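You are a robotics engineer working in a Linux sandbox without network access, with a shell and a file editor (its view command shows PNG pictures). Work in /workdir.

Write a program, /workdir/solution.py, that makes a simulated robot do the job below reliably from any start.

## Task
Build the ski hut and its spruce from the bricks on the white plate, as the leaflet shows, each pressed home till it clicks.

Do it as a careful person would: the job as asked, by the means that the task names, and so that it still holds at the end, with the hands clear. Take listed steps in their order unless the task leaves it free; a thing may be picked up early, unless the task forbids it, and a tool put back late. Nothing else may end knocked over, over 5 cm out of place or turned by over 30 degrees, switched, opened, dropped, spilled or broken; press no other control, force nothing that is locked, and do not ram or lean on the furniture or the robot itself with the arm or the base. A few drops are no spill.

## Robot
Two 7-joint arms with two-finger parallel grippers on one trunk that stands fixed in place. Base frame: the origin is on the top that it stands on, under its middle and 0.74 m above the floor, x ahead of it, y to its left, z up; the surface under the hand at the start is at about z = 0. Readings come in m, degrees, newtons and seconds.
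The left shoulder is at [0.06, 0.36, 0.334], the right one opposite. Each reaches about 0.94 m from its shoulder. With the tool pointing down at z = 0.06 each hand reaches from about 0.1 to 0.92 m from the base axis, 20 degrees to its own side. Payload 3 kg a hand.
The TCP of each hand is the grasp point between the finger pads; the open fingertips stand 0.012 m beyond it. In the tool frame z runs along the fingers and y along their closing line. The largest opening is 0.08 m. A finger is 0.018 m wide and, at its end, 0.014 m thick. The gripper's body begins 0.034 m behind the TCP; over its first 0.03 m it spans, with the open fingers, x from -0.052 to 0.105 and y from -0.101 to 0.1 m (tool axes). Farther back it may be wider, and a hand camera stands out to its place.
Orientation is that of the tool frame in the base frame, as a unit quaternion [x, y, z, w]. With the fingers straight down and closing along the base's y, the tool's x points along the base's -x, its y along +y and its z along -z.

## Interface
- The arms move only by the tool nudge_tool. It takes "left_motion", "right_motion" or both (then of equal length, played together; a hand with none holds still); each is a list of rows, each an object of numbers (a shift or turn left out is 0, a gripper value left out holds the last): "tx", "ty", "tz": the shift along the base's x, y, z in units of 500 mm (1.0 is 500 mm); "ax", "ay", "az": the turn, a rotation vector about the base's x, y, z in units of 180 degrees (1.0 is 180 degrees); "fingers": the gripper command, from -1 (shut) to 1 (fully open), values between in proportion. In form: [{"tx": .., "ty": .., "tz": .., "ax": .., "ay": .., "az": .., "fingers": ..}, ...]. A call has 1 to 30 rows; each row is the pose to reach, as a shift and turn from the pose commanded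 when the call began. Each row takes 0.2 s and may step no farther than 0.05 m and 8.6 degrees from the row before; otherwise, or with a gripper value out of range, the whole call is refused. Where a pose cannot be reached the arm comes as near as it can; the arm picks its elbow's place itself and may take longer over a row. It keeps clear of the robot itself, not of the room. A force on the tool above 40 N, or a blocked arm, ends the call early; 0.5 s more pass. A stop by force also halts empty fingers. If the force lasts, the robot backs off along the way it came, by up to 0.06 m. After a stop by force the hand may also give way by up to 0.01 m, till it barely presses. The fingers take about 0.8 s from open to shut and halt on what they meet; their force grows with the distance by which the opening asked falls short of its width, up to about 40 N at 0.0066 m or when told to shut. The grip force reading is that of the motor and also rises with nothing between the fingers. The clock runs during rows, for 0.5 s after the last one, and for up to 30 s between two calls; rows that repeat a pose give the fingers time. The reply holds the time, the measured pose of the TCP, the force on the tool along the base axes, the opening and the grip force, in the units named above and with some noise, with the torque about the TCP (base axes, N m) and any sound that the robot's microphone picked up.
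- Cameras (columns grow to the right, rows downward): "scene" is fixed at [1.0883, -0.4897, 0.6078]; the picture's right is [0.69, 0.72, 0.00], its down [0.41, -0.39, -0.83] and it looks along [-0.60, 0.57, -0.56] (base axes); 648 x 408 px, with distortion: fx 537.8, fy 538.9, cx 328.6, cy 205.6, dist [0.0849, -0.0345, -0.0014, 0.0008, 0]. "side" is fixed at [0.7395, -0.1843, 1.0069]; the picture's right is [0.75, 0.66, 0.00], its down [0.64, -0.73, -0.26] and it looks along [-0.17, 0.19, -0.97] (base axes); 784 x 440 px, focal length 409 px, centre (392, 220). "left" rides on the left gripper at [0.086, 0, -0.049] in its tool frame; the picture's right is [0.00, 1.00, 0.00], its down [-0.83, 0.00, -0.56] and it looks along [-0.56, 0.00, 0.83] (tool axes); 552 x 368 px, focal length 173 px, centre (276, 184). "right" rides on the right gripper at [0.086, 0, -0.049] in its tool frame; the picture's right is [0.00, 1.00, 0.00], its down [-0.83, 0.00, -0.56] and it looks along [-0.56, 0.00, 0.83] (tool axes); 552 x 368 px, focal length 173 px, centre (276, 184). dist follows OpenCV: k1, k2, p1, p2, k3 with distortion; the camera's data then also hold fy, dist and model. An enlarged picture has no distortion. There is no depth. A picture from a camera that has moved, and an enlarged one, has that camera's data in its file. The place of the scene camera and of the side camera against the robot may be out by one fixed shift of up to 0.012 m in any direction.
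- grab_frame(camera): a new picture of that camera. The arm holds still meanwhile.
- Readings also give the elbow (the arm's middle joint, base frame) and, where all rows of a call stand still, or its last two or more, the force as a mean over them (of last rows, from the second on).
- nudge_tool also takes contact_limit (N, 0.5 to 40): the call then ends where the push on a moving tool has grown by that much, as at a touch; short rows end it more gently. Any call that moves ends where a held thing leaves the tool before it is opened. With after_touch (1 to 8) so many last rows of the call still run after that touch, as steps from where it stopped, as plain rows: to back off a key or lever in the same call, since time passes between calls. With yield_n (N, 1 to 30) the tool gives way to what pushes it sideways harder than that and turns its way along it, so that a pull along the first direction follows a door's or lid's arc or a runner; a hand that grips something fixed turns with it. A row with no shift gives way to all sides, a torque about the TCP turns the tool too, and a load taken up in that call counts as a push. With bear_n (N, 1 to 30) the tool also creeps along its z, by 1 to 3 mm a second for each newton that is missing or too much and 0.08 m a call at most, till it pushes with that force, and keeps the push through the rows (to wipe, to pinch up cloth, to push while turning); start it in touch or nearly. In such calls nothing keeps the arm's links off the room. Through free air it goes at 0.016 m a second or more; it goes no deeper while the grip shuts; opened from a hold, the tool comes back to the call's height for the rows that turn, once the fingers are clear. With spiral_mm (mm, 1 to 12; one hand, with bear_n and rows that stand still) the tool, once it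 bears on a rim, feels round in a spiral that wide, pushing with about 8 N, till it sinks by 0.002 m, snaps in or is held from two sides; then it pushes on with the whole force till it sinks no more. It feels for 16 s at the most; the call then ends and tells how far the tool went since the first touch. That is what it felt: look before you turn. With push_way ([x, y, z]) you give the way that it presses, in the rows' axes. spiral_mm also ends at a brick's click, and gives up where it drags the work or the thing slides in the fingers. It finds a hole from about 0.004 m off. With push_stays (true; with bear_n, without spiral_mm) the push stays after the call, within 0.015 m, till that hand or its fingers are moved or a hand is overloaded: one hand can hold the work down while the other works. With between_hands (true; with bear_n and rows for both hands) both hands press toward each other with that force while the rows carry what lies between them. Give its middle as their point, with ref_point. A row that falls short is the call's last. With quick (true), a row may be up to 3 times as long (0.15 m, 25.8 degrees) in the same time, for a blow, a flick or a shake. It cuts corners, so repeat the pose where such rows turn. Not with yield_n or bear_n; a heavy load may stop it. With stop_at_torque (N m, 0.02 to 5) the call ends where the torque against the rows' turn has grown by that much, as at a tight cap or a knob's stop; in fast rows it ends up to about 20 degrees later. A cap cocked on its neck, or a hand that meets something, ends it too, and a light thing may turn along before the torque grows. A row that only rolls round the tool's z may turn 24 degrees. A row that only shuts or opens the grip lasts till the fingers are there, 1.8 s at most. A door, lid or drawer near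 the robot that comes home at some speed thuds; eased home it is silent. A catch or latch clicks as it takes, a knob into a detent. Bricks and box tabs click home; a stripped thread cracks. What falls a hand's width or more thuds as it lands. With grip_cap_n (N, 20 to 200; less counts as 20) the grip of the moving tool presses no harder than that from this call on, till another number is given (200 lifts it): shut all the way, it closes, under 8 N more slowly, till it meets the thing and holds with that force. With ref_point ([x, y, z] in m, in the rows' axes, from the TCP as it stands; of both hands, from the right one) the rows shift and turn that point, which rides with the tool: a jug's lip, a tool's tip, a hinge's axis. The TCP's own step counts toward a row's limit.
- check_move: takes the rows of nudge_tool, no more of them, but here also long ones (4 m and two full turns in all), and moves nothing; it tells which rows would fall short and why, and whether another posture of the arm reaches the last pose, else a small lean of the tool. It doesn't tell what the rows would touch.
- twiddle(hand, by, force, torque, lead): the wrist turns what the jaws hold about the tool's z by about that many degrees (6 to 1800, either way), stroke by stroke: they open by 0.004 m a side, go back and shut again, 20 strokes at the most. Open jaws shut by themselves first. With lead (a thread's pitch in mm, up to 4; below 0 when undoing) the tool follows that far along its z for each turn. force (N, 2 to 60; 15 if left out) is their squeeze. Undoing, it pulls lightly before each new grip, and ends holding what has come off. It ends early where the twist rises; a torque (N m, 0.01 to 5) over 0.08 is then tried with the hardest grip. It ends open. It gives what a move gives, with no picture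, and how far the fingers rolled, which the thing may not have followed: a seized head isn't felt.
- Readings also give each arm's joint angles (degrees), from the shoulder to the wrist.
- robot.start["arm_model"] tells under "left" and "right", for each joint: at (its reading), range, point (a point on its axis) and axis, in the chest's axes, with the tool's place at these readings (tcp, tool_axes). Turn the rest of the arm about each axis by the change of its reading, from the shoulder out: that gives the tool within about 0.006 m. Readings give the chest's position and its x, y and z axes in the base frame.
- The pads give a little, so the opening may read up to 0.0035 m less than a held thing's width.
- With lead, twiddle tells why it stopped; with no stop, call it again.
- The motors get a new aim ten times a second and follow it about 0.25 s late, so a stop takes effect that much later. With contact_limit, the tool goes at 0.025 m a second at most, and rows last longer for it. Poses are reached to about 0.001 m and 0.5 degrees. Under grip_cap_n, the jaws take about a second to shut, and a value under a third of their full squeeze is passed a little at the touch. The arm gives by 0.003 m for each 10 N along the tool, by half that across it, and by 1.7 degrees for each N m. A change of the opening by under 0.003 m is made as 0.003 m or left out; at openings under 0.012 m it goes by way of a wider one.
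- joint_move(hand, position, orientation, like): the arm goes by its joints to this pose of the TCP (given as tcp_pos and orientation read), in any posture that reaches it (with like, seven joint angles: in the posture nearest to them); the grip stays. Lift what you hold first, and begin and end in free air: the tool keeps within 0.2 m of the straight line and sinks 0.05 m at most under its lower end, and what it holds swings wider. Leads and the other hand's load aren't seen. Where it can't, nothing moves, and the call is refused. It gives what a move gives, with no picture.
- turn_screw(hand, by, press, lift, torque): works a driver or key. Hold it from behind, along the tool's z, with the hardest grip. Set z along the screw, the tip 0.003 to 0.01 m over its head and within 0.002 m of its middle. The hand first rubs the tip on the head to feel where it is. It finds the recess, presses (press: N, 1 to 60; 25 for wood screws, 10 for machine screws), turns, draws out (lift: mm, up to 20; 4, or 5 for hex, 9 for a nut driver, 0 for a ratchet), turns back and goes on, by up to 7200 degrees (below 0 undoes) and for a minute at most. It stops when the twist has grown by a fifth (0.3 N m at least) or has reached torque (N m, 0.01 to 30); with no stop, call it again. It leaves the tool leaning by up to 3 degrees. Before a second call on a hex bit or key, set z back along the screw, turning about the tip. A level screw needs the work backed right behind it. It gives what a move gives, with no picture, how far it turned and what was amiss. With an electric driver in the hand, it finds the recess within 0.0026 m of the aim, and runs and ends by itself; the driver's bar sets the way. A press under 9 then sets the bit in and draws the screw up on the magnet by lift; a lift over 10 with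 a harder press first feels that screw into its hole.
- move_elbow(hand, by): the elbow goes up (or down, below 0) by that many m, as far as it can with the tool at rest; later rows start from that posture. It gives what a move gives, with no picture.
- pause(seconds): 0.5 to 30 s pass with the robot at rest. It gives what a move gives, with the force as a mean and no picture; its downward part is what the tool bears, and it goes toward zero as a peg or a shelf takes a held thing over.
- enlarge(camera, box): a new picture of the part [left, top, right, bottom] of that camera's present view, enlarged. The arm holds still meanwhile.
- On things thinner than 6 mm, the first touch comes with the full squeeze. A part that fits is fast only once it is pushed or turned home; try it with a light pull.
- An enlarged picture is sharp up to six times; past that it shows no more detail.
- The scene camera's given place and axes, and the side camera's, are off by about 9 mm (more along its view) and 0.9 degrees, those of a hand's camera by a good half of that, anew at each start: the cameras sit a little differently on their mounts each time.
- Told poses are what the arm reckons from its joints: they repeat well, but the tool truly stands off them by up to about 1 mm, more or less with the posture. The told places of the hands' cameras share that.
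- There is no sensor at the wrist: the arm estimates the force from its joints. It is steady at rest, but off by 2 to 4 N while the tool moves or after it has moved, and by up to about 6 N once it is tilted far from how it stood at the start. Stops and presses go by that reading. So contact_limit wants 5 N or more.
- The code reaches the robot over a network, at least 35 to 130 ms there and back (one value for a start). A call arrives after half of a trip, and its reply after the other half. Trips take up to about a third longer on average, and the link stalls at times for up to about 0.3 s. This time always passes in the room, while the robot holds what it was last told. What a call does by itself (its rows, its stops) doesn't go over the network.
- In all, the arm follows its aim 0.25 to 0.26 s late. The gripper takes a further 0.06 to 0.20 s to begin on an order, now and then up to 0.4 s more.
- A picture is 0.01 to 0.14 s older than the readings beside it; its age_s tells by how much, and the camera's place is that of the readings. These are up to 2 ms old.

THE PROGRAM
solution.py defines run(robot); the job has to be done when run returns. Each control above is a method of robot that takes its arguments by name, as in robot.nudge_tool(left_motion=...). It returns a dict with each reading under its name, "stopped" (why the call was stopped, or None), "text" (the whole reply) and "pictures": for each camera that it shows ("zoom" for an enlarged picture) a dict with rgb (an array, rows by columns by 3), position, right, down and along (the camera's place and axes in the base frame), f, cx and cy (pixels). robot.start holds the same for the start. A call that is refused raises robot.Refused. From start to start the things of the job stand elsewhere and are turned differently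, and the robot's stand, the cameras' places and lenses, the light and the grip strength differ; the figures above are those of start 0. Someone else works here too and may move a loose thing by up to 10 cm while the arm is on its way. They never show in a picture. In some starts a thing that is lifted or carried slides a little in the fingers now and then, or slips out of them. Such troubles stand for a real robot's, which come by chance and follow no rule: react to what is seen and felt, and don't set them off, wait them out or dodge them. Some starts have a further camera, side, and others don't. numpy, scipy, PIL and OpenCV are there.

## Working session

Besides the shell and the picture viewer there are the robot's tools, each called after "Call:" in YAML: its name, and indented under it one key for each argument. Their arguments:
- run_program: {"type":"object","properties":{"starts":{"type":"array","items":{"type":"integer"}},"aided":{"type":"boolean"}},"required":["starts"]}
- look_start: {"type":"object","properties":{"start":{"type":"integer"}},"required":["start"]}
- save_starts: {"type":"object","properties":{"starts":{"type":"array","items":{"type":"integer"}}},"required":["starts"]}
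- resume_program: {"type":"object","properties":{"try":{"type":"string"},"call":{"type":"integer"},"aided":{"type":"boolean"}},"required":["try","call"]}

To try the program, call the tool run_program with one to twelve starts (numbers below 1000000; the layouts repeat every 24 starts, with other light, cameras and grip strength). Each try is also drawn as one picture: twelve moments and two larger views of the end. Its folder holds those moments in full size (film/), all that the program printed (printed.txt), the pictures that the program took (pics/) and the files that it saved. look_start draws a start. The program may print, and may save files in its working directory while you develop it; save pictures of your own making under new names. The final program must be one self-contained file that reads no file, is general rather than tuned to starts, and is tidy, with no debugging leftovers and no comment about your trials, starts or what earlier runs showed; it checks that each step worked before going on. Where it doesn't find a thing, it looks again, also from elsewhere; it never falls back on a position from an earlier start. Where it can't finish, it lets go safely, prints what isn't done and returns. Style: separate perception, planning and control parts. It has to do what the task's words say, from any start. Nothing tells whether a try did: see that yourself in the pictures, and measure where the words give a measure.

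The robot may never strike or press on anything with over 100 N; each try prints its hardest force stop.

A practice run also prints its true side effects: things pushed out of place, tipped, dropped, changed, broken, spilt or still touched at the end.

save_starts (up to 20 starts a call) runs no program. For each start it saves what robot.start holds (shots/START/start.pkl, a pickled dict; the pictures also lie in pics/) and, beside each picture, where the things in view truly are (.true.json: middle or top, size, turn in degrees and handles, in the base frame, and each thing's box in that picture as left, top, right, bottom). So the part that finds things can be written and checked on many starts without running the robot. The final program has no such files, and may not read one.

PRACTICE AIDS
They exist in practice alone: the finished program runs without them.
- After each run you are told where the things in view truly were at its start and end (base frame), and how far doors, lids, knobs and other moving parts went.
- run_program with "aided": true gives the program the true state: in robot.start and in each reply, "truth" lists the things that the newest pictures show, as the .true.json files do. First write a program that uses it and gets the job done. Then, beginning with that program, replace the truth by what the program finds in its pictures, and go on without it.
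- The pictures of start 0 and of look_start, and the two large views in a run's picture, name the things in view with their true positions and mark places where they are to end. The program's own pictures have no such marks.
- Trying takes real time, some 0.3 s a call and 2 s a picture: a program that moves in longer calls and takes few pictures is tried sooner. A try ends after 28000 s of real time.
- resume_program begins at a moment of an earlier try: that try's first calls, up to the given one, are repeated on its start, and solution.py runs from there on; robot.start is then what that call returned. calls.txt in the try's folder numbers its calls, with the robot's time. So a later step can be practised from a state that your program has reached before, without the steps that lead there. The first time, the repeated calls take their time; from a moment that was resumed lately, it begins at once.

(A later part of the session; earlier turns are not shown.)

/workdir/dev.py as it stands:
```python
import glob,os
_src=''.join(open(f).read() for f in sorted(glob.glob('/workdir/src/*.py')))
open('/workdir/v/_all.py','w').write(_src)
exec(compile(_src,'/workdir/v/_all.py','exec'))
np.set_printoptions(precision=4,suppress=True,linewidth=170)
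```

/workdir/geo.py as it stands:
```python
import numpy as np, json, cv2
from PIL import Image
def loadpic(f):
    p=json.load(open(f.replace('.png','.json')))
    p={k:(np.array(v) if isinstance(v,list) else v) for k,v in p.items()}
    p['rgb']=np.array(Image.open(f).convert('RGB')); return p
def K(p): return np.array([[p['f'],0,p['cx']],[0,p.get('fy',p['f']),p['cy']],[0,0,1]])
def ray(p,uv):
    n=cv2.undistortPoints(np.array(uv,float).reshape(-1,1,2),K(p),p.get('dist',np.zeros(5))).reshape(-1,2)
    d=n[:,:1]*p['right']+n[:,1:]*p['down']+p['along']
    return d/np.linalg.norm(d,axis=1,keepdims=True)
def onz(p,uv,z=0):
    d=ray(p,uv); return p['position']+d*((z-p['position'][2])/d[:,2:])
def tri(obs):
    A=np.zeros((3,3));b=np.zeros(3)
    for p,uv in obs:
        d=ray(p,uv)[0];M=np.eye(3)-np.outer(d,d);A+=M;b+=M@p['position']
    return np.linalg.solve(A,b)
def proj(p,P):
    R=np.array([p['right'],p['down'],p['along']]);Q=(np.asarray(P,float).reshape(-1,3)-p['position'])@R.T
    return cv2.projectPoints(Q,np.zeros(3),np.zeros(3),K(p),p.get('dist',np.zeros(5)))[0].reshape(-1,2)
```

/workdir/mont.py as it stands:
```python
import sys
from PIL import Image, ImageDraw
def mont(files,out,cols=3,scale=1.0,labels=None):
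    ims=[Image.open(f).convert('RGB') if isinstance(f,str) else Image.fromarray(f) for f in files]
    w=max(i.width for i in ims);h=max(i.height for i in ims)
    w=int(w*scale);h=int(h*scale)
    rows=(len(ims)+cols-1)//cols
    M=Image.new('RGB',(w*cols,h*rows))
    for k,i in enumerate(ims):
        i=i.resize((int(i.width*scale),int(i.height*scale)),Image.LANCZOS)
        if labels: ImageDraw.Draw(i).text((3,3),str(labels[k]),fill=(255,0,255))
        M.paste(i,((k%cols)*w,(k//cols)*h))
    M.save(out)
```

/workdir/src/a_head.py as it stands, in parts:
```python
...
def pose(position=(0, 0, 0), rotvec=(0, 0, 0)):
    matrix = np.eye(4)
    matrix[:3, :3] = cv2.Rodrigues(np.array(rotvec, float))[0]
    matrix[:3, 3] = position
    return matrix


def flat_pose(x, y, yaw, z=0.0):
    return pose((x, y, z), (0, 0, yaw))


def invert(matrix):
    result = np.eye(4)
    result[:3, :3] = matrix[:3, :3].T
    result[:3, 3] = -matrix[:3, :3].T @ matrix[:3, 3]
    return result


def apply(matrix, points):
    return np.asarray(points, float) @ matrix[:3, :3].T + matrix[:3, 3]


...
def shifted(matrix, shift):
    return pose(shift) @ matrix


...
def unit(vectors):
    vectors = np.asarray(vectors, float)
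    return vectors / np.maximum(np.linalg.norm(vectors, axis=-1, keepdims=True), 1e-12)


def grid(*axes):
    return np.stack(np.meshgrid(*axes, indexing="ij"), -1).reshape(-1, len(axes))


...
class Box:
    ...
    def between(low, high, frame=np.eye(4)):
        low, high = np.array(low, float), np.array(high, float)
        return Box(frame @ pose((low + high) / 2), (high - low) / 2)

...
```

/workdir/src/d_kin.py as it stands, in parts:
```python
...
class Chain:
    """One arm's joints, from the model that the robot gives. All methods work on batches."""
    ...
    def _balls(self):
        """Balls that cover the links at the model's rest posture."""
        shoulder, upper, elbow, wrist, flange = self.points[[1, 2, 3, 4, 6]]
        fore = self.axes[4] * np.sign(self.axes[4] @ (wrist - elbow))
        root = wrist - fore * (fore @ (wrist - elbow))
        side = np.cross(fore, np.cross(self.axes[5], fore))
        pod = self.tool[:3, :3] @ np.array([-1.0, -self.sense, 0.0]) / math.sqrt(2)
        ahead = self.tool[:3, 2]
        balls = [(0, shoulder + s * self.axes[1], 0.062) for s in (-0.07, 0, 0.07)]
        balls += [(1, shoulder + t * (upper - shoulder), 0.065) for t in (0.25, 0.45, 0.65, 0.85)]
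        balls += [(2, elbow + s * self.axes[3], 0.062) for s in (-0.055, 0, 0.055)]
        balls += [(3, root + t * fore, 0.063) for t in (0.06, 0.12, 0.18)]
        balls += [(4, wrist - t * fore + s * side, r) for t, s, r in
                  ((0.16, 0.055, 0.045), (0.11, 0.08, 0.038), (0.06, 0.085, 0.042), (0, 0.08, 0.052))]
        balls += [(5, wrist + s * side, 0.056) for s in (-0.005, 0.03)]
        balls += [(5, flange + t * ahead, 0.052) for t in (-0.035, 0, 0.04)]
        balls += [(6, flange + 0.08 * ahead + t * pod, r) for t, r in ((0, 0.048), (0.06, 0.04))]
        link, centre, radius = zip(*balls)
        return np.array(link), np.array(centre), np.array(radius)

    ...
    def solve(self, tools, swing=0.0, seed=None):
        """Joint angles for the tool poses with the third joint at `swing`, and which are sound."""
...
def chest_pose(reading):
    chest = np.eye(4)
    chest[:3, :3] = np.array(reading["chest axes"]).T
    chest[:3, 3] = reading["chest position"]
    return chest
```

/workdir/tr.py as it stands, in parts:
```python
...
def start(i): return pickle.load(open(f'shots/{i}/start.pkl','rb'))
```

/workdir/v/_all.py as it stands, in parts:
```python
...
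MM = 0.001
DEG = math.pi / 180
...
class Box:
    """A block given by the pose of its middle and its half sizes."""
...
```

View /workdir/v/a.png

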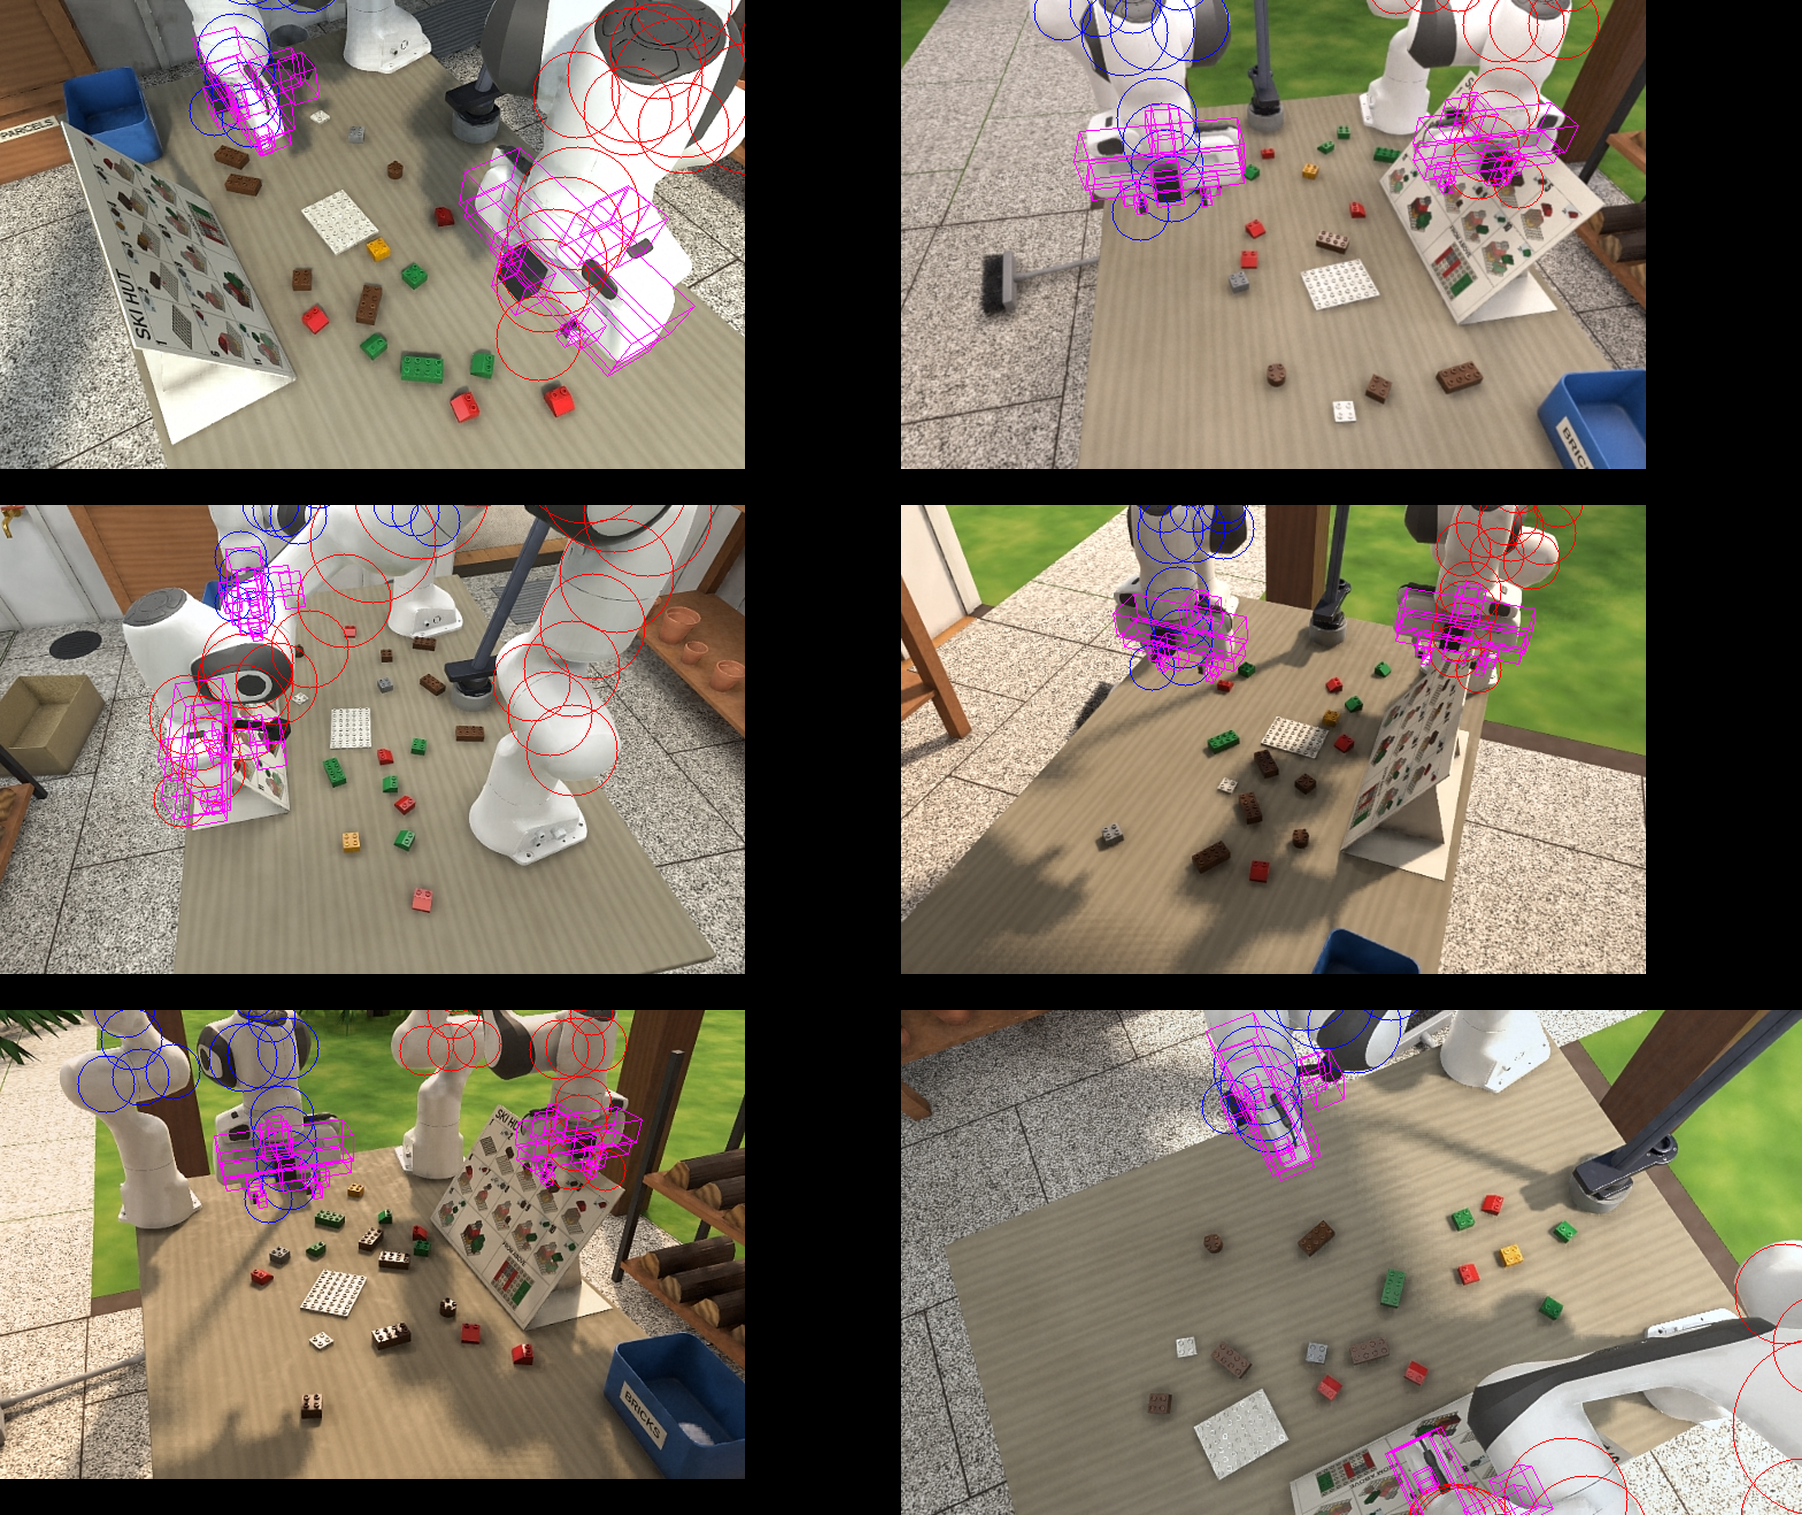

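```bash
cd /workdir; python3 - <<'E'
s=open('src/d_kin.py').read()
s=s.replace("side = np.cross(fore, np.cross(self.axes[5], fore))","side = self.sense * self.axes[5]")
s=s.replace("balls += [(5, flange + t * ahead, 0.052) for t in (-0.035, 0, 0.04)]","balls += [(5, flange - t * ahead, 0.052) for t in (0.15, 0.11, 0.07)]")
s=s.replace("balls += [(6, flange + 0.08 * ahead + t * pod, r) for t, r in ((0, 0.048), (0.06, 0.04))]","balls += [(6, flange - 0.025 * ahead + t * pod, r) for t, r in ((0, 0.048), (0.06, 0.036))]")
open('src/d_kin.py','w').write(s)
E
python3 -c "
from dev import *
import geo,tr
from PIL import Image
p=geo.loadpic('runs/005_start18/pics/'+sorted(f for f in os.listdir('runs/005_start18/pics') if f.endswith('right.png'))[1])
q=geo.loadpic('runs/004_start18/pics/004_right.png')
import glob
Z=[geo.loadpic(f) for f in sorted(glob.glob('runs/005_start18/pics/*zoom.png'))[:9]]
def zp(x,y):
    c=int(x//607);r=int(y//404);k=8-(r*3+c);return Z[k],[551-(x-c*607)/1.1,367-(y-r*404)/1.1]
Q=[geo.loadpic(f) for f in sorted(glob.glob('runs/004_start18/pics/*zoom.png'))[:9]]
BL=geo.tri([zp(114,1135),(Q[5],[1255-1104,606-368])]);BR=geo.tri([zp(1715,1140),(Q[3],[321,607-368])])
print(BL,BR,np.linalg.norm(BL-BR))
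BL=geo.onz(*zp(114,1135),0.004)[0];BR=geo.onz(*zp(1715,1140),0.004)[0];print(BL,BR,np.linalg.norm(BL-BR))
ex=unit(BR-BL);ey=np.cross([0,0,1],ex)
ims=[]
for lean in (25,):
    up=ey*np.sin(lean*DEG)+np.array([0,0,1])*np.cos(lean*DEG)
    g=grid(np.arange(0.33,-0.01,-0.0005),np.arange(-0.22,0.22,0.0005))
    P=(BL+BR)/2+g[:,:1]*up+g[:,1:]*ex
    out=np.zeros((680,880,3),np.uint8)
    for z in [p]+Z:
        u=geo.proj(z,P).astype(np.float32).reshape(680,880,2)
        w=cv2.remap(z['rgb'],u,None,cv2.INTER_LINEAR);m=(u[...,0]>1)&(u[...,0]<550)&(u[...,1]>1)&(u[...,1]<366);out[m]=w[m]
    for a in range(-20,21,2): cv2.putText(out,str(a),(int((a/100+0.22)/0.0005)-6,678),0,0.4,(255,0,255));cv2.line(out,(int((a/100+0.22)/0.0005),0),(int((a/100+0.22)/0.0005),665),(0,200,255),1)
    for a in range(0,33,2): cv2.putText(out,str(a),(0,int((0.33-a/100)/0.0005)+4),0,0.4,(255,0,255));cv2.line(out,(18,int((0.33-a/100)/0.0005)),(880,int((0.33-a/100)/0.0005)),(0,200,255),1)
    Image.fromarray(out).save('v/a.png')
"
```

```text
[0.3102 0.2333 0.0085] [0.7333 0.2317 0.0097] 0.4230437863555695
[0.3066 0.2365 0.004 ] [0.737  0.2356 0.004 ] 0.4304106279964734
```

View /workdir/v/a.png

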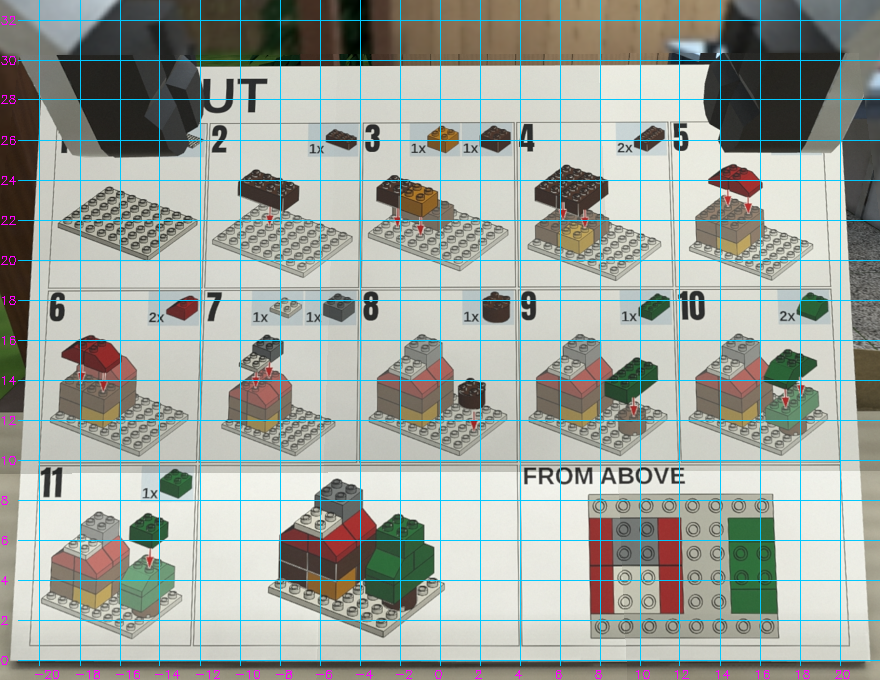

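```bash
cd /workdir; python3 -c "
from dev import *
import geo,tr
from PIL import Image
import glob
p=geo.loadpic('runs/005_start18/pics/'+sorted(f for f in os.listdir('runs/005_start18/pics') if f.endswith('right.png'))[1])
Z=[geo.loadpic(f) for f in sorted(glob.glob('runs/005_start18/pics/*zoom.png'))[:9]]
def zp(x,y):
    c=int(x//607);r=int(y//404);k=8-(r*3+c);return Z[k],[551-(x-c*607)/1.1,367-(y-r*404)/1.1]
BL=geo.onz(*zp(114,1135),0.006)[0];BR=geo.onz(*zp(1715,1140),0.006)[0]
ex=unit(BR-BL);ey=np.cross([0,0,1],ex);O=(BL+BR)/2
for lean in (25,30,35,40):
    up=ey*np.sin(lean*DEG)+np.array([0,0,1])*np.cos(lean*DEG);n=np.cross(ex,up)
    def hit(x,y):
        z,uv=zp(x,y);d=geo.ray(z,uv)[0];P=z['position']+d*((O-z['position'])@n)/(d@n)-O;return np.array([P@ex,P@up])
    print(lean,hit(114,1135),hit(1715,1140),hit(65,260),hit(1762,260),hit(900,27))
lean=35
up=ey*np.sin(lean*DEG)+np.array([0,0,1])*np.cos(lean*DEG)
g=grid(np.arange(0.33,-0.01,-0.0005),np.arange(-0.22,0.22,0.0005))
P=O+g[:,:1]*up+g[:,1:]*ex
out=np.zeros((680,880,3),np.uint8)
for z in [p]+Z:
    u=geo.proj(z,P).astype(np.float32).reshape(680,880,2)
    w=cv2.remap(z['rgb'],u,None,cv2.INTER_LINEAR);m=(u[...,0]>1)&(u[...,0]<550)&(u[...,1]>1)&(u[...,1]<366);out[m]=w[m]
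np.save('v/leaf.npy',out)
for a in range(-20,21,2): cv2.putText(out,str(a),(int((a/100+0.22)/0.0005)-6,678),0,0.4,(255,0,255));cv2.line(out,(int((a/100+0.22)/0.0005),0),(int((a/100+0.22)/0.0005),665),(0,200,255),1)
for a in range(0,33,2): cv2.putText(out,str(a),(0,int((0.33-a/100)/0.0005)+4),0,0.4,(255,0,255));cv2.line(out,(18,int((0.33-a/100)/0.0005)),(880,int((0.33-a/100)/0.0005)),(0,200,255),1)
Image.fromarray(out).save('v/a.png')
"
```

```text
25 [-0.2138 -0.    ] [0.2138 0.    ] [-0.2002  0.2359] [0.2004 0.2371] [-0.0033  0.295 ]
30 [-0.2138  0.    ] [0.2138 0.    ] [-0.2136  0.2396] [0.2128 0.2409] [-0.0042  0.3046]
35 [-0.2138 -0.    ] [ 0.2138 -0.    ] [-0.2276  0.2453] [0.2258 0.2468] [-0.0053  0.3172]
40 [-0.2138 -0.    ] [ 0.2138 -0.    ] [-0.2424  0.2532] [0.2395 0.2549] [-0.0064  0.3337]
```

View /workdir/v/a.png

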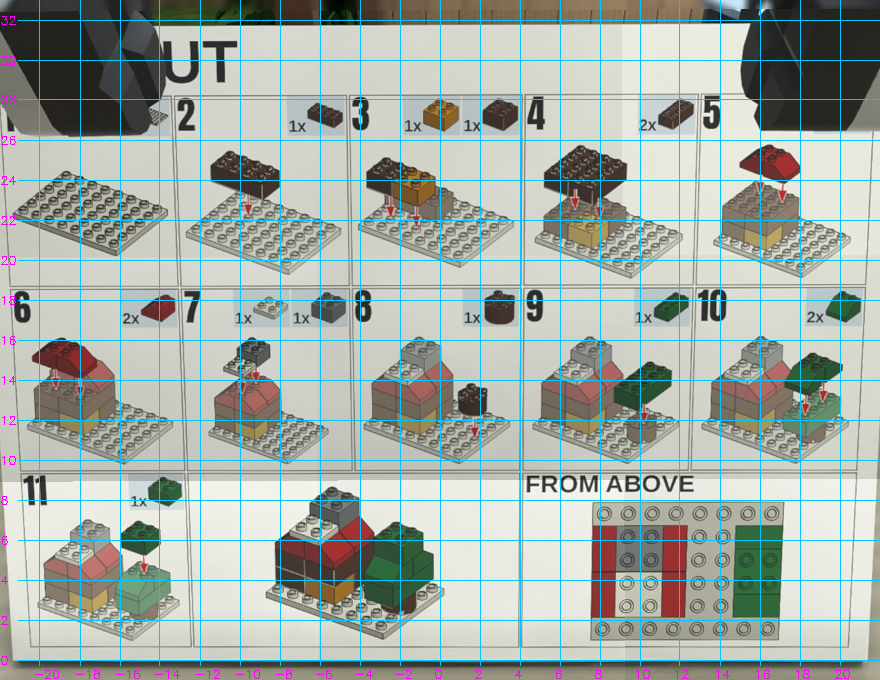

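```bash
cd /workdir
cat > src/b_parts.py <<'E'
# ======================================================================================
# The bricks and the leaflet's steps
# ======================================================================================

PITCH = 16 * MM
BRICK_HEIGHT, PLATE_HEIGHT, LIP_HEIGHT = 19.2 * MM, 6.4 * MM, 6.4 * MM
STUD_HEIGHT, STUD_RADIUS, STUD_BORE = 4.2 * MM, 4.7 * MM, 3.0 * MM
PLAY = 0.1 * MM             # by how much a brick's wall stands inside its grid cell
SKIN = 0.25 * MM            # how deep a line of sight must cut into a solid to be blocked


class Shape:
    """A kind of brick. Its frame sits in the middle of its underside; a slope falls toward +x."""

    def __init__(self, name, length, width, height, turns):
        self.name, self.height, self.turns = name, height, turns
        self.half = np.array([length, width]) * PITCH / 2 - PLAY
        self.block = Box.between((*-self.half, 0), (*self.half, height))
        self.bulk = Box.between((*-self.half, 0), (*self.half, height + STUD_HEIGHT))
        self.studs = grid((np.arange(length) - (length - 1) / 2) * PITCH,
                          (np.arange(width) - (width - 1) / 2) * PITCH, [height])
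        x, y = self.half
        profile = [(-x, 0), (x, 0), (x, height), (-x, height)]
        if name == "slope":
            profile[2:3] = [(x, LIP_HEIGHT), (0, height)]
            self.studs = self.studs[self.studs[:, 0] < 0]
        sides = list(zip(profile, profile[1:] + profile[:1]))
        self.edges = [((a, s, b), (c, s, d)) for (a, b), (c, d) in sides for s in (-y, y)]
        self.edges += [((a, -y, b), (a, y, b)) for a, b in profile]
        normals = [unit((d - b, 0, a - c)) for (a, b), (c, d) in sides] + [(0, 1, 0), (0, -1, 0)]
        if name == "round":
            rim = np.arange(24) * 15 * DEG
            normals = [(math.cos(a), math.sin(a), 0) for a in rim] + [(0, 0, 1), (0, 0, -1)]
            self.corners = np.array([(x * math.cos(a), x * math.sin(a), z) for a in rim for z in (0, height)])
            self.edges = []
        else:
            self.corners = np.array([(a, s, b) for a, b in profile for s in (-y, y)])
        self.normals = np.array(normals, float)
        self.offsets = (self.corners @ self.normals.T).max(0)

    def wire(self, eye, spacing):
        """Points on the edges as seen from the eye, their directions, and which are on studs."""
        pieces = [line(a, b, spacing) for a, b in self.edges]
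        if self.name == "round":
            pieces += [circle((0, 0, z), self.half[0], spacing) for z in (0, self.height)]
            pieces += flanks((0, 0, 0), self.half[0], self.height, eye, spacing)
        on_body = sum(len(points) for points, _ in pieces)
        rings = [circle((0, 0, z), radius, spacing) for z, radius in
                 ((STUD_HEIGHT, STUD_RADIUS), (STUD_HEIGHT, STUD_BORE), (0, STUD_RADIUS))]
        for stud in self.studs:
            pieces += [(points + stud, ways) for points, ways in rings]
            pieces += flanks(stud, STUD_RADIUS, STUD_HEIGHT, eye, spacing)
        points, ways = (np.concatenate(column) for column in zip(*pieces))
        return points, ways, np.arange(len(points)) >= on_body

    def hides(self, eye, points):
        """Whether the body or a stud lies between the eye and each point (all in the brick's frame)."""
        way = points - eye
        hidden = np.zeros(len(points), bool)
        near = np.flatnonzero(self.bulk.hides(eye, points))
        way = way[near]
        rate = way @ self.normals.T
        rate = np.where(np.abs(rate) < 1e-12, 1e-12, rate)
        cut = (self.offsets - SKIN - self.normals @ eye) / rate
        enter, leave = np.where(rate < 0, cut, 0).max(1), np.where(rate > 0, cut, 1).min(1)
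        blocked = enter < leave
        rise = np.where(np.abs(way[:, 2]) < 1e-12, 1e-12, way[:, 2])
        cuts = (self.height + np.array([[0], [STUD_HEIGHT - SKIN]]) - eye[2]) / rise
        first, last = np.maximum(cuts.min(0), 0), np.minimum(cuts.max(0), 1)
        towards = self.studs[:, :2] - eye[:2]
        square = np.maximum((way[:, :2] ** 2).sum(1), 1e-12)[:, None]
        along = way[:, :2] @ towards.T
        closest = np.clip(along / square, first[:, None], last[:, None])
        miss = (towards ** 2).sum(1) - 2 * closest * along + closest ** 2 * square
        hidden[near] = blocked | ((first < last) & (miss < (STUD_RADIUS - SKIN) ** 2).any(1))
        return hidden


def line(a, b, spacing):
    a, b = np.array(a, float), np.array(b, float)
    count = max(1, round(np.linalg.norm(b - a) / spacing))
    return a + ((np.arange(count) + 0.5) / count)[:, None] * (b - a), np.tile(unit(b - a), (count, 1))


def circle(centre, radius, spacing):
    count = 4 * max(1, round(math.pi * radius / spacing / 2))
    angles = (np.arange(count) + 0.5) * 2 * math.pi / count
    cos, sin, zero = np.cos(angles), np.sin(angles), np.zeros(count)
    return centre + radius * np.stack([cos, sin, zero], 1), np.stack([-sin, cos, zero], 1)


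def flanks(foot, radius, height, eye, spacing):
    """The two outline edges of an upright cylinder."""
    dx, dy = eye[0] - foot[0], eye[1] - foot[1]
    spread = math.acos(min(1.0, radius / max(math.hypot(dx, dy), 1e-9)))
    feet = [np.add(foot, (radius * math.cos(a), radius * math.sin(a), 0))
            for a in (math.atan2(dy, dx) - spread, math.atan2(dy, dx) + spread)]
    return [line(a, a + (0, 0, height), spacing) for a in feet]


BASE = Shape("base plate", 8, 6, PLATE_HEIGHT, turns=2)
LONG = Shape("2x4", 4, 2, BRICK_HEIGHT, turns=2)
SQUARE = Shape("2x2", 2, 2, BRICK_HEIGHT, turns=4)
SLOPE = Shape("slope", 2, 2, BRICK_HEIGHT, turns=1)
ROUND = Shape("round", 2, 2, BRICK_HEIGHT, turns=4)
FLAT = Shape("flat 2x2", 2, 2, PLATE_HEIGHT, turns=4)


@dataclass(eq=False)
class Brick:
    shape: Shape
    colour: str
    pose: np.ndarray

    def __str__(self):
        return f"{self.colour} {self.shape.name}"

    def like(self, other):
        return self.shape is other.shape and self.colour == other.colour

    def moved(self, frame):
        return Brick(self.shape, self.colour, frame @ self.pose)

    @property
    def bulk(self):
        return self.shape.bulk.moved(self.pose)


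def seat(shape, colour, x, y, layer, turn=0):
    """A brick at its place on the plate: x and y in studs from the plate's middle, turn in degrees."""
    return Brick(shape, colour, flat_pose(x * PITCH, y * PITCH, turn * DEG, PLATE_HEIGHT + layer * BRICK_HEIGHT))


STEPS = {                   # by the leaflet's numbers; step 1 is the plate itself
    2: [seat(LONG, "brown", -2, 1, 0)],
    3: [seat(SQUARE, "brown", -3, -1, 0), seat(SQUARE, "yellow", -1, -1, 0)],
    4: [seat(LONG, "brown", -3, 0, 1, 90), seat(LONG, "brown", -1, 0, 1, 90)],
    5: [seat(SLOPE, "red", -3, 1, 2, 180), seat(SLOPE, "red", -1, 1, 2)],
    6: [seat(SLOPE, "red", -3, -1, 2, 180), seat(SLOPE, "red", -1, -1, 2)],
    7: [seat(FLAT, "white", -2, -1, 3), seat(SQUARE, "grey", -2, 1, 3)],
    8: [seat(ROUND, "brown", 3, 0, 0)],
    9: [seat(LONG, "green", 3, 0, 1, 90)],
    10: [seat(SLOPE, "green", 3, -1, 2, -90), seat(SLOPE, "green", 3, 1, 2, 90)],
    11: [seat(SQUARE, "green", 3, 0, 3)],
}
SEATS = [brick for step in STEPS.values() for brick in step]
PLATE = Brick(BASE, "white", np.eye(4))


E
cat > src/c1_view.py <<'E'
# ======================================================================================
# Perception: pictures and the fitting of wire models
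# ======================================================================================

def camera_pose(picture):
    """The camera's frame as the robot tells it: x right, y down, z along the view."""
    camera = np.eye(4)
    axes = np.array([picture["right"], picture["down"], picture["along"]], float).T
    camera[:3, :3] = Rotation.from_matrix(axes).as_matrix()
    camera[:3, 3] = picture["position"]
    return camera


class View:
    """A picture together with its pinhole camera."""

    def __init__(self, rgb, camera, focal, centre):
        self.rgb, self.camera, self.focal, self.centre = rgb, camera, focal, np.array(centre, float)
        self.size = np.array(rgb.shape[1::-1])
        self._tensor = None

    @staticmethod
    def of(picture, correction=np.eye(4)):
        rgb, focal = np.ascontiguousarray(picture["rgb"], np.uint8), picture["f"]
        centre = np.array([picture["cx"], picture["cy"]]) - 0.5
        if "dist" in picture:
            ideal = np.array([[focal, 0, centre[0]], [0, focal, centre[1]], [0, 0, 1]])
            real = ideal.copy()
            real[1, 1] = picture.get("fy", focal)
            rgb = cv2.undistort(rgb, real, np.array(picture["dist"], float), None, ideal)
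        return View(rgb, camera_pose(picture) @ correction, focal, centre)

    @property
    def eye(self):
        return self.camera[:3, 3]

    def project(self, points):
        local = (np.asarray(points) - self.eye) @ self.camera[:3, :3]
        return self.centre + self.focal * local[..., :2] / np.maximum(local[..., 2:], 1e-4)

    def shows(self, points, border=2):
        pixels = self.project(points)
        return ((pixels >= border) & (pixels <= self.size - 1 - border)).all(-1)

    def pixel_size(self, point):
        """How wide a pixel is at that point."""
        return (point - self.eye) @ self.camera[:3, 2] / self.focal

    def flatten(self, corner, across, down, size):
        """The picture laid onto a plane, given by its first pixel and the steps to the next ones."""
        lens = np.array([[self.focal, 0, self.centre[0]], [0, self.focal, self.centre[1]], [0, 0, 1]])
        mapping = lens @ self.camera[:3, :3].T @ np.array([across, down, corner - self.eye]).T
        return cv2.warpPerspective(self.rgb, mapping, tuple(int(n) for n in size),
                                   flags=cv2.INTER_LINEAR | cv2.WARP_INVERSE_MAP, borderMode=cv2.BORDER_REPLICATE)

    def from_above(self, middle, half, pixel):
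        """The view turned to look straight down, with the level of `middle` at a true scale."""
        count = 2 * np.ceil(np.broadcast_to(half, 2) / pixel).astype(int) + 1
        corner = middle + np.array([-(count[0] // 2), count[1] // 2, 0]) * pixel
        rgb = self.flatten(corner, (pixel, 0, 0), (0, -pixel, 0), count)
        centre = (self.eye - corner)[:2] * (1, -1) / pixel
        return View(rgb, pose(self.eye, (math.pi, 0, 0)), (self.eye[2] - middle[2]) / pixel, centre)

    def on_level(self, pixels, level):
        pixels = np.asarray(pixels, float)
        rays = np.concatenate([(pixels - self.centre) / self.focal, np.ones(pixels.shape[:-1] + (1,))], -1)
        rays = rays @ self.camera[:3, :3].T
        return self.eye + rays * (level - self.eye[2]) / rays[..., 2:]

    @property
    def tensor(self):
        """Products of the colour gradients (xx, xy, yy), in units of the picture's grain."""
        if self._tensor is None:
            image = cv2.GaussianBlur(self.rgb.astype(np.float32), (0, 0), 0.8)
            gx, gy = (cv2.Scharr(image, -1, dx, 1 - dx, scale=1 / 32) for dx in (1, 0))
            tensor = np.stack([(gx * gx).sum(2), (gx * gy).sum(2), (gy * gy).sum(2)], 2)
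            grain = np.percentile((tensor[..., 0] + tensor[..., 2])[::3, ::3], 35)
            self._tensor = tensor / np.float32(np.clip(grain, 0.4, 6.0))
        return self._tensor


def edge_strength(tensor, normal):
    """How strongly the colour changes along the normals, and how strongly across them."""
    nx, ny = normal[..., 0], normal[..., 1]
    through = np.maximum(tensor[..., 0] * nx * nx + 2 * tensor[..., 1] * nx * ny + tensor[..., 2] * ny * ny, 0)
    return np.sqrt(through), np.sqrt(np.maximum(tensor[..., 0] + tensor[..., 2] - through, 0))


def edge_credit(through, across):
    """0 to 1: how clearly there is an edge that runs the expected way."""
    excess = np.maximum(through - 1.5 * across - 1.0, 0)
    return excess / (excess + 2.5)


@dataclass
class Wire:
    """Sample points of a model's visible edges, in the model's frame."""
    points: np.ndarray
    ways: np.ndarray
    on_stud: np.ndarray
    owner: np.ndarray

    @staticmethod
    def of(model, frame, view, screens=(), spacing=1.6 * MM):
        """`model` is a list of bricks in `frame`; `screens` are bricks or blocks that may hide it."""
        eye = apply(invert(frame), view.eye)
        pieces = []
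        for index, brick in enumerate(model):
            points, ways, on_stud = brick.shape.wire(apply(invert(brick.pose), eye), spacing)
            pieces.append((apply(brick.pose, points), ways @ brick.pose[:3, :3].T, on_stud,
                           np.full(len(points), index)))
        wire = Wire(*(np.concatenate(column) for column in zip(*pieces)))
        steep = np.abs((unit(wire.points - eye) * wire.ways).sum(1)) < 0.94
        wire = wire.only(steep & view.shows(apply(frame, wire.points), border=4))
        for screen in [*model, *(screen.moved(invert(frame)) for screen in screens)]:
            wire = wire.only(~hides(screen, eye, wire.points))
        return wire

    def only(self, chosen):
        return Wire(self.points[chosen], self.ways[chosen], self.on_stud[chosen], self.owner[chosen])

    def draw(self, frame, view):
        """Where the points fall in the view, and the edges' normals there."""
        pixels = view.project(apply(frame, self.points))
        along = unit(view.project(apply(frame, self.points + 0.1 * MM * self.ways)) - pixels)
        return pixels, along[:, ::-1] * (1, -1)


def hides(screen, eye, points):
    if isinstance(screen, Box):
        return screen.hides(eye, points)
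    inward = invert(screen.pose)
    return screen.shape.hides(apply(inward, eye), apply(inward, points))


def nearest_edges(view, pixels, normals, reach):
    """For each pixel, the offset along its normal to the likeliest edge, and that edge's credit."""
    span = int(math.ceil(reach)) + 1
    steps = np.arange(-span, span + 1)
    spots = (pixels[:, None] + normals[:, None] * steps[:, None]).astype(np.float32)
    through, across = edge_strength(cv2.remap(view.tensor, spots, None, cv2.INTER_LINEAR), normals[:, None])
    before, here, after = through[:, :-2], through[:, 1:-1], through[:, 2:]
    credit = edge_credit(here, across[:, 1:-1]) * ((here >= before) & (here > after))
    offset = steps[1:-1] + 0.5 * (after - before) / np.maximum(2 * here - before - after, 1e-6)
    best = (credit * here ** 0.3 * np.exp(-np.minimum((offset / reach) ** 2, 9))).argmax(1)
    rows = np.arange(len(pixels))
    return np.clip(offset[rows, best], -span, span), credit[rows, best]


def pixel_slopes(view, points, normals):
    """How far each point's picture moves along its normal as the point moves in space."""
    local = (points - view.eye) @ view.camera[:3, :3]
    depth = local[:, 2:]
    slopes = np.hstack([normals, -(normals * local[:, :2]).sum(1, keepdims=True) / depth])
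    return (slopes * view.focal / depth) @ view.camera[:3, :3].T


@dataclass
class Fit:
    pose: np.ndarray
    wire: Wire
    support: np.ndarray         # for each point of the wire, 0 to 1: how well the picture bears it out

    def share(self, chosen=slice(None)):
        return float(self.support[chosen].mean()) if self.support[chosen].size else 0.0

    @property
    def quality(self):
        return (self.share(self.wire.on_stud) + self.share(~self.wire.on_stud)) / 2


ON_TABLE = np.array([1.0, 1.0, 1.5 * MM, 0.2 * DEG, 0.2 * DEG, 9.0])


def refine(view, model, start, screens=(), freedom=ON_TABLE, reaches=(1.6, 1.2, 0.8, 0.6, 0.45, 0.35), axes=np.eye(3)):
    """Moves the model from `start` onto the picture's edges.

    `freedom` is the spread that its shifts along and turns about `axes` may have; `reaches` are
    the distances in mm within which edges are sought, round by round.
    """
    frame, moved = start.copy(), np.zeros(6)
    scale = view.pixel_size(start[:3, 3])
    for turn, reach in enumerate(reaches):
        if turn in (0, 3):
            wire = Wire.of(model, frame, view, screens, spacing=max(1.6 * MM, 3 * scale))
            if len(wire.points) < 12:
                return Fit(frame, wire, np.zeros(len(wire.points)))
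        reach = max(reach * MM / scale, 1.3)
        pixels, normals = wire.draw(frame, view)
        offset, credit = nearest_edges(view, pixels, normals, reach)
        points = apply(frame, wire.points)
        slopes = pixel_slopes(view, points, normals)
        slopes = np.hstack([slopes @ axes, np.cross(points - frame[:3, 3], slopes) @ axes])
        step = np.zeros(6)
        for _ in range(4):
            weight = 0.3 * credit / (1 + ((offset - slopes @ step) / (0.45 * reach)) ** 2) ** 2
            step = np.linalg.solve(slopes.T @ (slopes * weight[:, None]) + np.diag(freedom ** -2),
                                   slopes.T @ (weight * offset) - moved * freedom ** -2)
        moved += step
        frame[:3, 3] += axes @ step[:3]
        frame[:3, :3] = pose(rotvec=axes @ step[3:])[:3, :3] @ frame[:3, :3]
    return Fit(frame, wire, support_of(view, wire, frame))


def support_of(view, wire, frame):
    if not len(wire.points):
        return np.zeros(0)
    tolerance = max(0.45 * MM / view.pixel_size(frame[:3, 3]), 1.2)
    offset, credit = nearest_edges(view, *wire.draw(frame, view), tolerance)
    return np.minimum(1.6 * credit, 1) * np.exp(-(offset / tolerance) ** 4)


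class EdgeMaps:
    """A view's edges, sorted by direction and spread a little, for trying many places at once."""
    BINS = 12

    def __init__(self, view, spread=1.0):
        self.view = view
        angles = np.arange(self.BINS) * math.pi / self.BINS
        self.maps = []
        for angle in angles:
            normal = np.array([math.cos(angle), math.sin(angle)], np.float32)
            credit = cv2.GaussianBlur(edge_credit(*edge_strength(view.tensor, normal)), (0, 0), spread)
            self.maps.append(credit - 0.6 * cv2.blur(credit, (9, 9)))

    def best_shift(self, wire, frame, reach):
        """The shift of the wire's picture, within `reach` pixels, that meets most edges, and its score."""
        pixels, normals = wire.draw(frame, self.view)
        bins = np.rint(np.arctan2(normals[:, 1], normals[:, 0]) * self.BINS / math.pi).astype(int) % self.BINS
        corner = np.rint(pixels).astype(int) - reach
        inside = ((corner >= 0) & (corner + 2 * reach < self.view.size)).all(1)
        scores = np.zeros((2, 2 * reach + 1, 2 * reach + 1), np.float32)
        for (x, y), direction, group in zip(corner[inside], bins[inside], wire.on_stud[inside].astype(int)):
            scores[group] += self.maps[direction][y:y + 2 * reach + 1, x:x + 2 * reach + 1]
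        counts = np.maximum(np.bincount(wire.on_stud, minlength=2), 20)
        total = scores[0] / counts[0] + scores[1] / counts[1]
        y, x = np.unravel_index(total.argmax(), total.shape)
        return np.array([x - reach, y - reach]), float(total[y, x])


def search(view, model, guesses, reach, screens=(), pixel=0.7 * MM, keep=1):
    """Slides each guessed pose over the level by up to `reach`; gives the best as (score, pose)."""
    corners = np.concatenate([brick.bulk.moved(guess).corners() for brick in model for guess in guesses])
    middle = (corners.min(0) + corners.max(0)) / 2
    if view.eye[2] < corners[:, 2].max() + 5 * MM:
        middle[2] = corners[:, 2].min()
    shadow = view.on_level(view.project(corners), middle[2])
    half = np.minimum(np.abs(shadow - middle).max(0)[:2], 0.16) + reach + 4 * MM
    maps = EdgeMaps(view.from_above(middle, half, pixel))
    found = []
    for guess in guesses:
        wire = Wire.of(model, guess, view, screens, spacing=3 * MM)
        shift, score = maps.best_shift(wire, guess, int(reach / pixel))
        found.append((score, shifted(guess, (shift[0] * pixel, -shift[1] * pixel, 0))))
    return sorted(found, key=lambda entry: -entry[0])[:keep]


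E
cat > dv.py <<'E'
from dev import *
import geo,tr,glob,time,pickle,json
from mont import mont
from PIL import Image
def over(view,fits,scale=2):
    im=cv2.resize(view.rgb,None,fx=scale,fy=scale,interpolation=cv2.INTER_CUBIC)
    for f in fits:
        px,_=f.wire.draw(f.pose,view)
        for (u,v),s in zip(px,f.support):
            cv2.circle(im,(int(((u+.5)*scale-.5)*8),int(((v+.5)*scale-.5)*8)),8,(0,255,255) if s>0.5 else (255,0,255),-1,cv2.LINE_AA,3)
    return im
def ps(T): 
    r=Rotation.from_matrix(T[:3,:3]).as_euler('xyz',degrees=True)
    return '(%.2f %.2f %.2f | %.2f %.2f %.2f)'%(*(T[:3,3]*1000),*r)
def lastrun(): return sorted(glob.glob('/workdir/runs/*'))[-1]
E
python3 -c "
from dv import *
ims=[]
for f,sh,p in [('018',BASE,(0.516,0.004)),('005',LONG,(0.641,0.028)),('010',SLOPE,(0.324,0.162)),('020',ROUND,(0.637,-0.054))]:
    v=View.of(geo.loadpic(f'runs/004_start18/pics/{f}_zoom.png'))
    t=time.time()
    m=[Brick(sh,'x',np.eye(4))]
    r=search(v,m,[flat_pose(*p,a*DEG) for a in np.arange(0,360/sh.turns,4 if sh is BASE else 7.5)],0.02)
    t1=time.time()
    F=refine(v,m,r[0][1],freedom=np.array([1,1,.01,.01,.01,9]))
    print(r[0][0],ps(r[0][1]),ps(F.pose),F.quality,t1-t,time.time()-t1)
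    ims.append(over(v,[F],1.6))
mont(ims,'v/a.png',2)
"
```

```text
0.40960781819928826 (521.60 3.30 0.00 | 0.00 0.00 4.00) (519.05 3.77 2.59 | 0.50 -0.17 3.45) 0.3727690525013361 0.32209038734436035 0.03317689895629883
0.5574330255016363 (643.80 28.00 0.00 | 0.00 0.00 15.00) (642.78 27.18 3.67 | -0.04 -0.37 11.82) 0.8675027167999063 0.052356719970703125 0.019513607025146484
0.8009190467780474 (321.20 165.50 0.00 | 0.00 0.00 -22.50) (321.47 166.02 -0.44 | 0.15 -0.16 -19.19) 0.7990543990998888 0.06129622459411621 0.017434358596801758
0.6798246941476498 (646.10 -56.10 0.00 | 0.00 0.00 82.50) (642.38 -55.28 2.57 | -0.05 0.00 85.08) 0.7135954085979488 0.01863241195678711 0.01697826385498047
```

View /workdir/v/a.png

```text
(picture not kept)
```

```bash
cd /workdir; ls src; python3 -c "
from dv import *
p=geo.loadpic('runs/005_start18/pics/'+sorted(f for f in os.listdir('runs/005_start18/pics') if f.endswith('right.png'))[1])
Z=[geo.loadpic(f) for f in sorted(glob.glob('runs/005_start18/pics/*zoom.png'))[:9]]
def zp(x,y):
    c=int(x//607);r=int(y//404);k=8-(r*3+c);return Z[k],[551-(x-c*607)/1.1,367-(y-r*404)/1.1]
BL=geo.onz(*zp(114,1135),0.006)[0];BR=geo.onz(*zp(1715,1140),0.006)[0]
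ex=unit(BR-BL);ey=np.cross([0,0,1],ex);O=(BL+BR)/2
up=ey*np.sin(30*DEG)+np.array([0,0,1])*np.cos(30*DEG)
g=grid(np.linspace(0.3046,0,600),np.linspace(-0.2138,0.2138,840))
P=O+g[:,:1]*up+g[:,1:]*ex
out=np.zeros((600,840,3),np.float32)
for z in Z:
    u=geo.proj(z,P).astype(np.float32).reshape(600,840,2)
    w=cv2.remap(z['rgb'],u,None,cv2.INTER_LINEAR).astype(np.float32);m=(u[...,0]>1)&(u[...,0]<550)&(u[...,1]>1)&(u[...,1]<366)
    out[m]=w[m]/np.percentile(w[m],80,axis=0)
s=cv2.resize(out,(28,20),interpolation=cv2.INTER_AREA)
for row in s:
    print(''.join('r' if c[0]-c[1]>0.17 else 'g' if c[1]-c[0]>0.1 else '#' if c.mean()<0.6 else '+' if c.mean()<0.84 else '.' for c in row))
"
cat > exp_tail.py <<'E'

import pickle,time
def run(robot):
    st=robot.start; out={'start':{k:v for k,v in st.items() if k!='pictures'},'views':[]}
    ch={s:Chain(st['arm_model'][s],chest_pose(st)) for s in ('left','right')}
    rows={s+'_motion':[{'tz':float((0.42-st[s+'_tcp_pos'][2])*(i+1)/5/0.5)} for i in range(5)] for s in ch}
    r=robot.nudge_tool(**rows)
    def jm(s,T):
        q,ok=ch[s].solve(T); t=time.time()
        r=robot.joint_move(hand=s,position=T[:3,3].tolist(),orientation=Rotation.from_matrix(T[:3,:3]).as_quat().tolist(),like=(q[0]/DEG).tolist())
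        print(s,ok,np.round(q[0]/DEG),r[s+'_joint angles'],r['time_s'],round(time.time()-t,1),r['stopped'])
    def tool(x,y,z,yaw,back): return pose((x,y,z),(0,0,yaw*DEG))@pose(rotvec=(0,back*DEG,0))@FINGERS_DOWN
    def shot(s):
        t=time.time();p=robot.grab_frame(camera=s)['pictures'][s];out['views'].append((s,p));print('pic',round(time.time()-t,1))
    for s,sg in (('left',1),('right',-1)):
        jm(s,tool(0.28,sg*0.68,0.42,sg*55,0))
    for s,sg in (('left',1),('right',-1)):
        for x,y,z,yaw,b in ((0.62,0.06,0.38,-25,20),(0.25,0.10,0.38,-90,20)):
            jm(s,tool(x,sg*y,z,sg*yaw,b));shot(s)
        jm(s,tool(0.45,sg*0.36,0.42,0,0))
        jm(s,tool(0.28,sg*0.68,0.42,sg*55,0))
    out['scene']=robot.grab_frame(camera='scene')['pictures']['scene']
    pickle.dump(out,open('survey.pkl','wb'))
E
cat src/*.py exp_tail.py > solution.py
```

```text
a_head.py
b_parts.py
c1_view.py
d_kin.py
######.+...............#####
+#####+................#####
+####++...#+.++#+...+#++####
..+++.............+.....+...
..+....##..+#+...###...+r...
.++++..++...+#+..+#+...##...
..+++..+++...++..++++..+++..
............................
+...+++.+.#+...#+...+##...g.
.++.....+....+....+.........
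.+r+...++...++...+++#+.++g+.
.###...#r...###+.####.+###+.
.++++..+++..++++.+++#..++#+.
...+..........+....++.......
....+#....+........+++......
..+.#....+#r+......##r+#g...
.++++...+#r#gg.....r#r+gg...
.###g+..+###g#.....r+r+gg...
.++++.....++#......#+#+#g...
...+........+......++++++...
```

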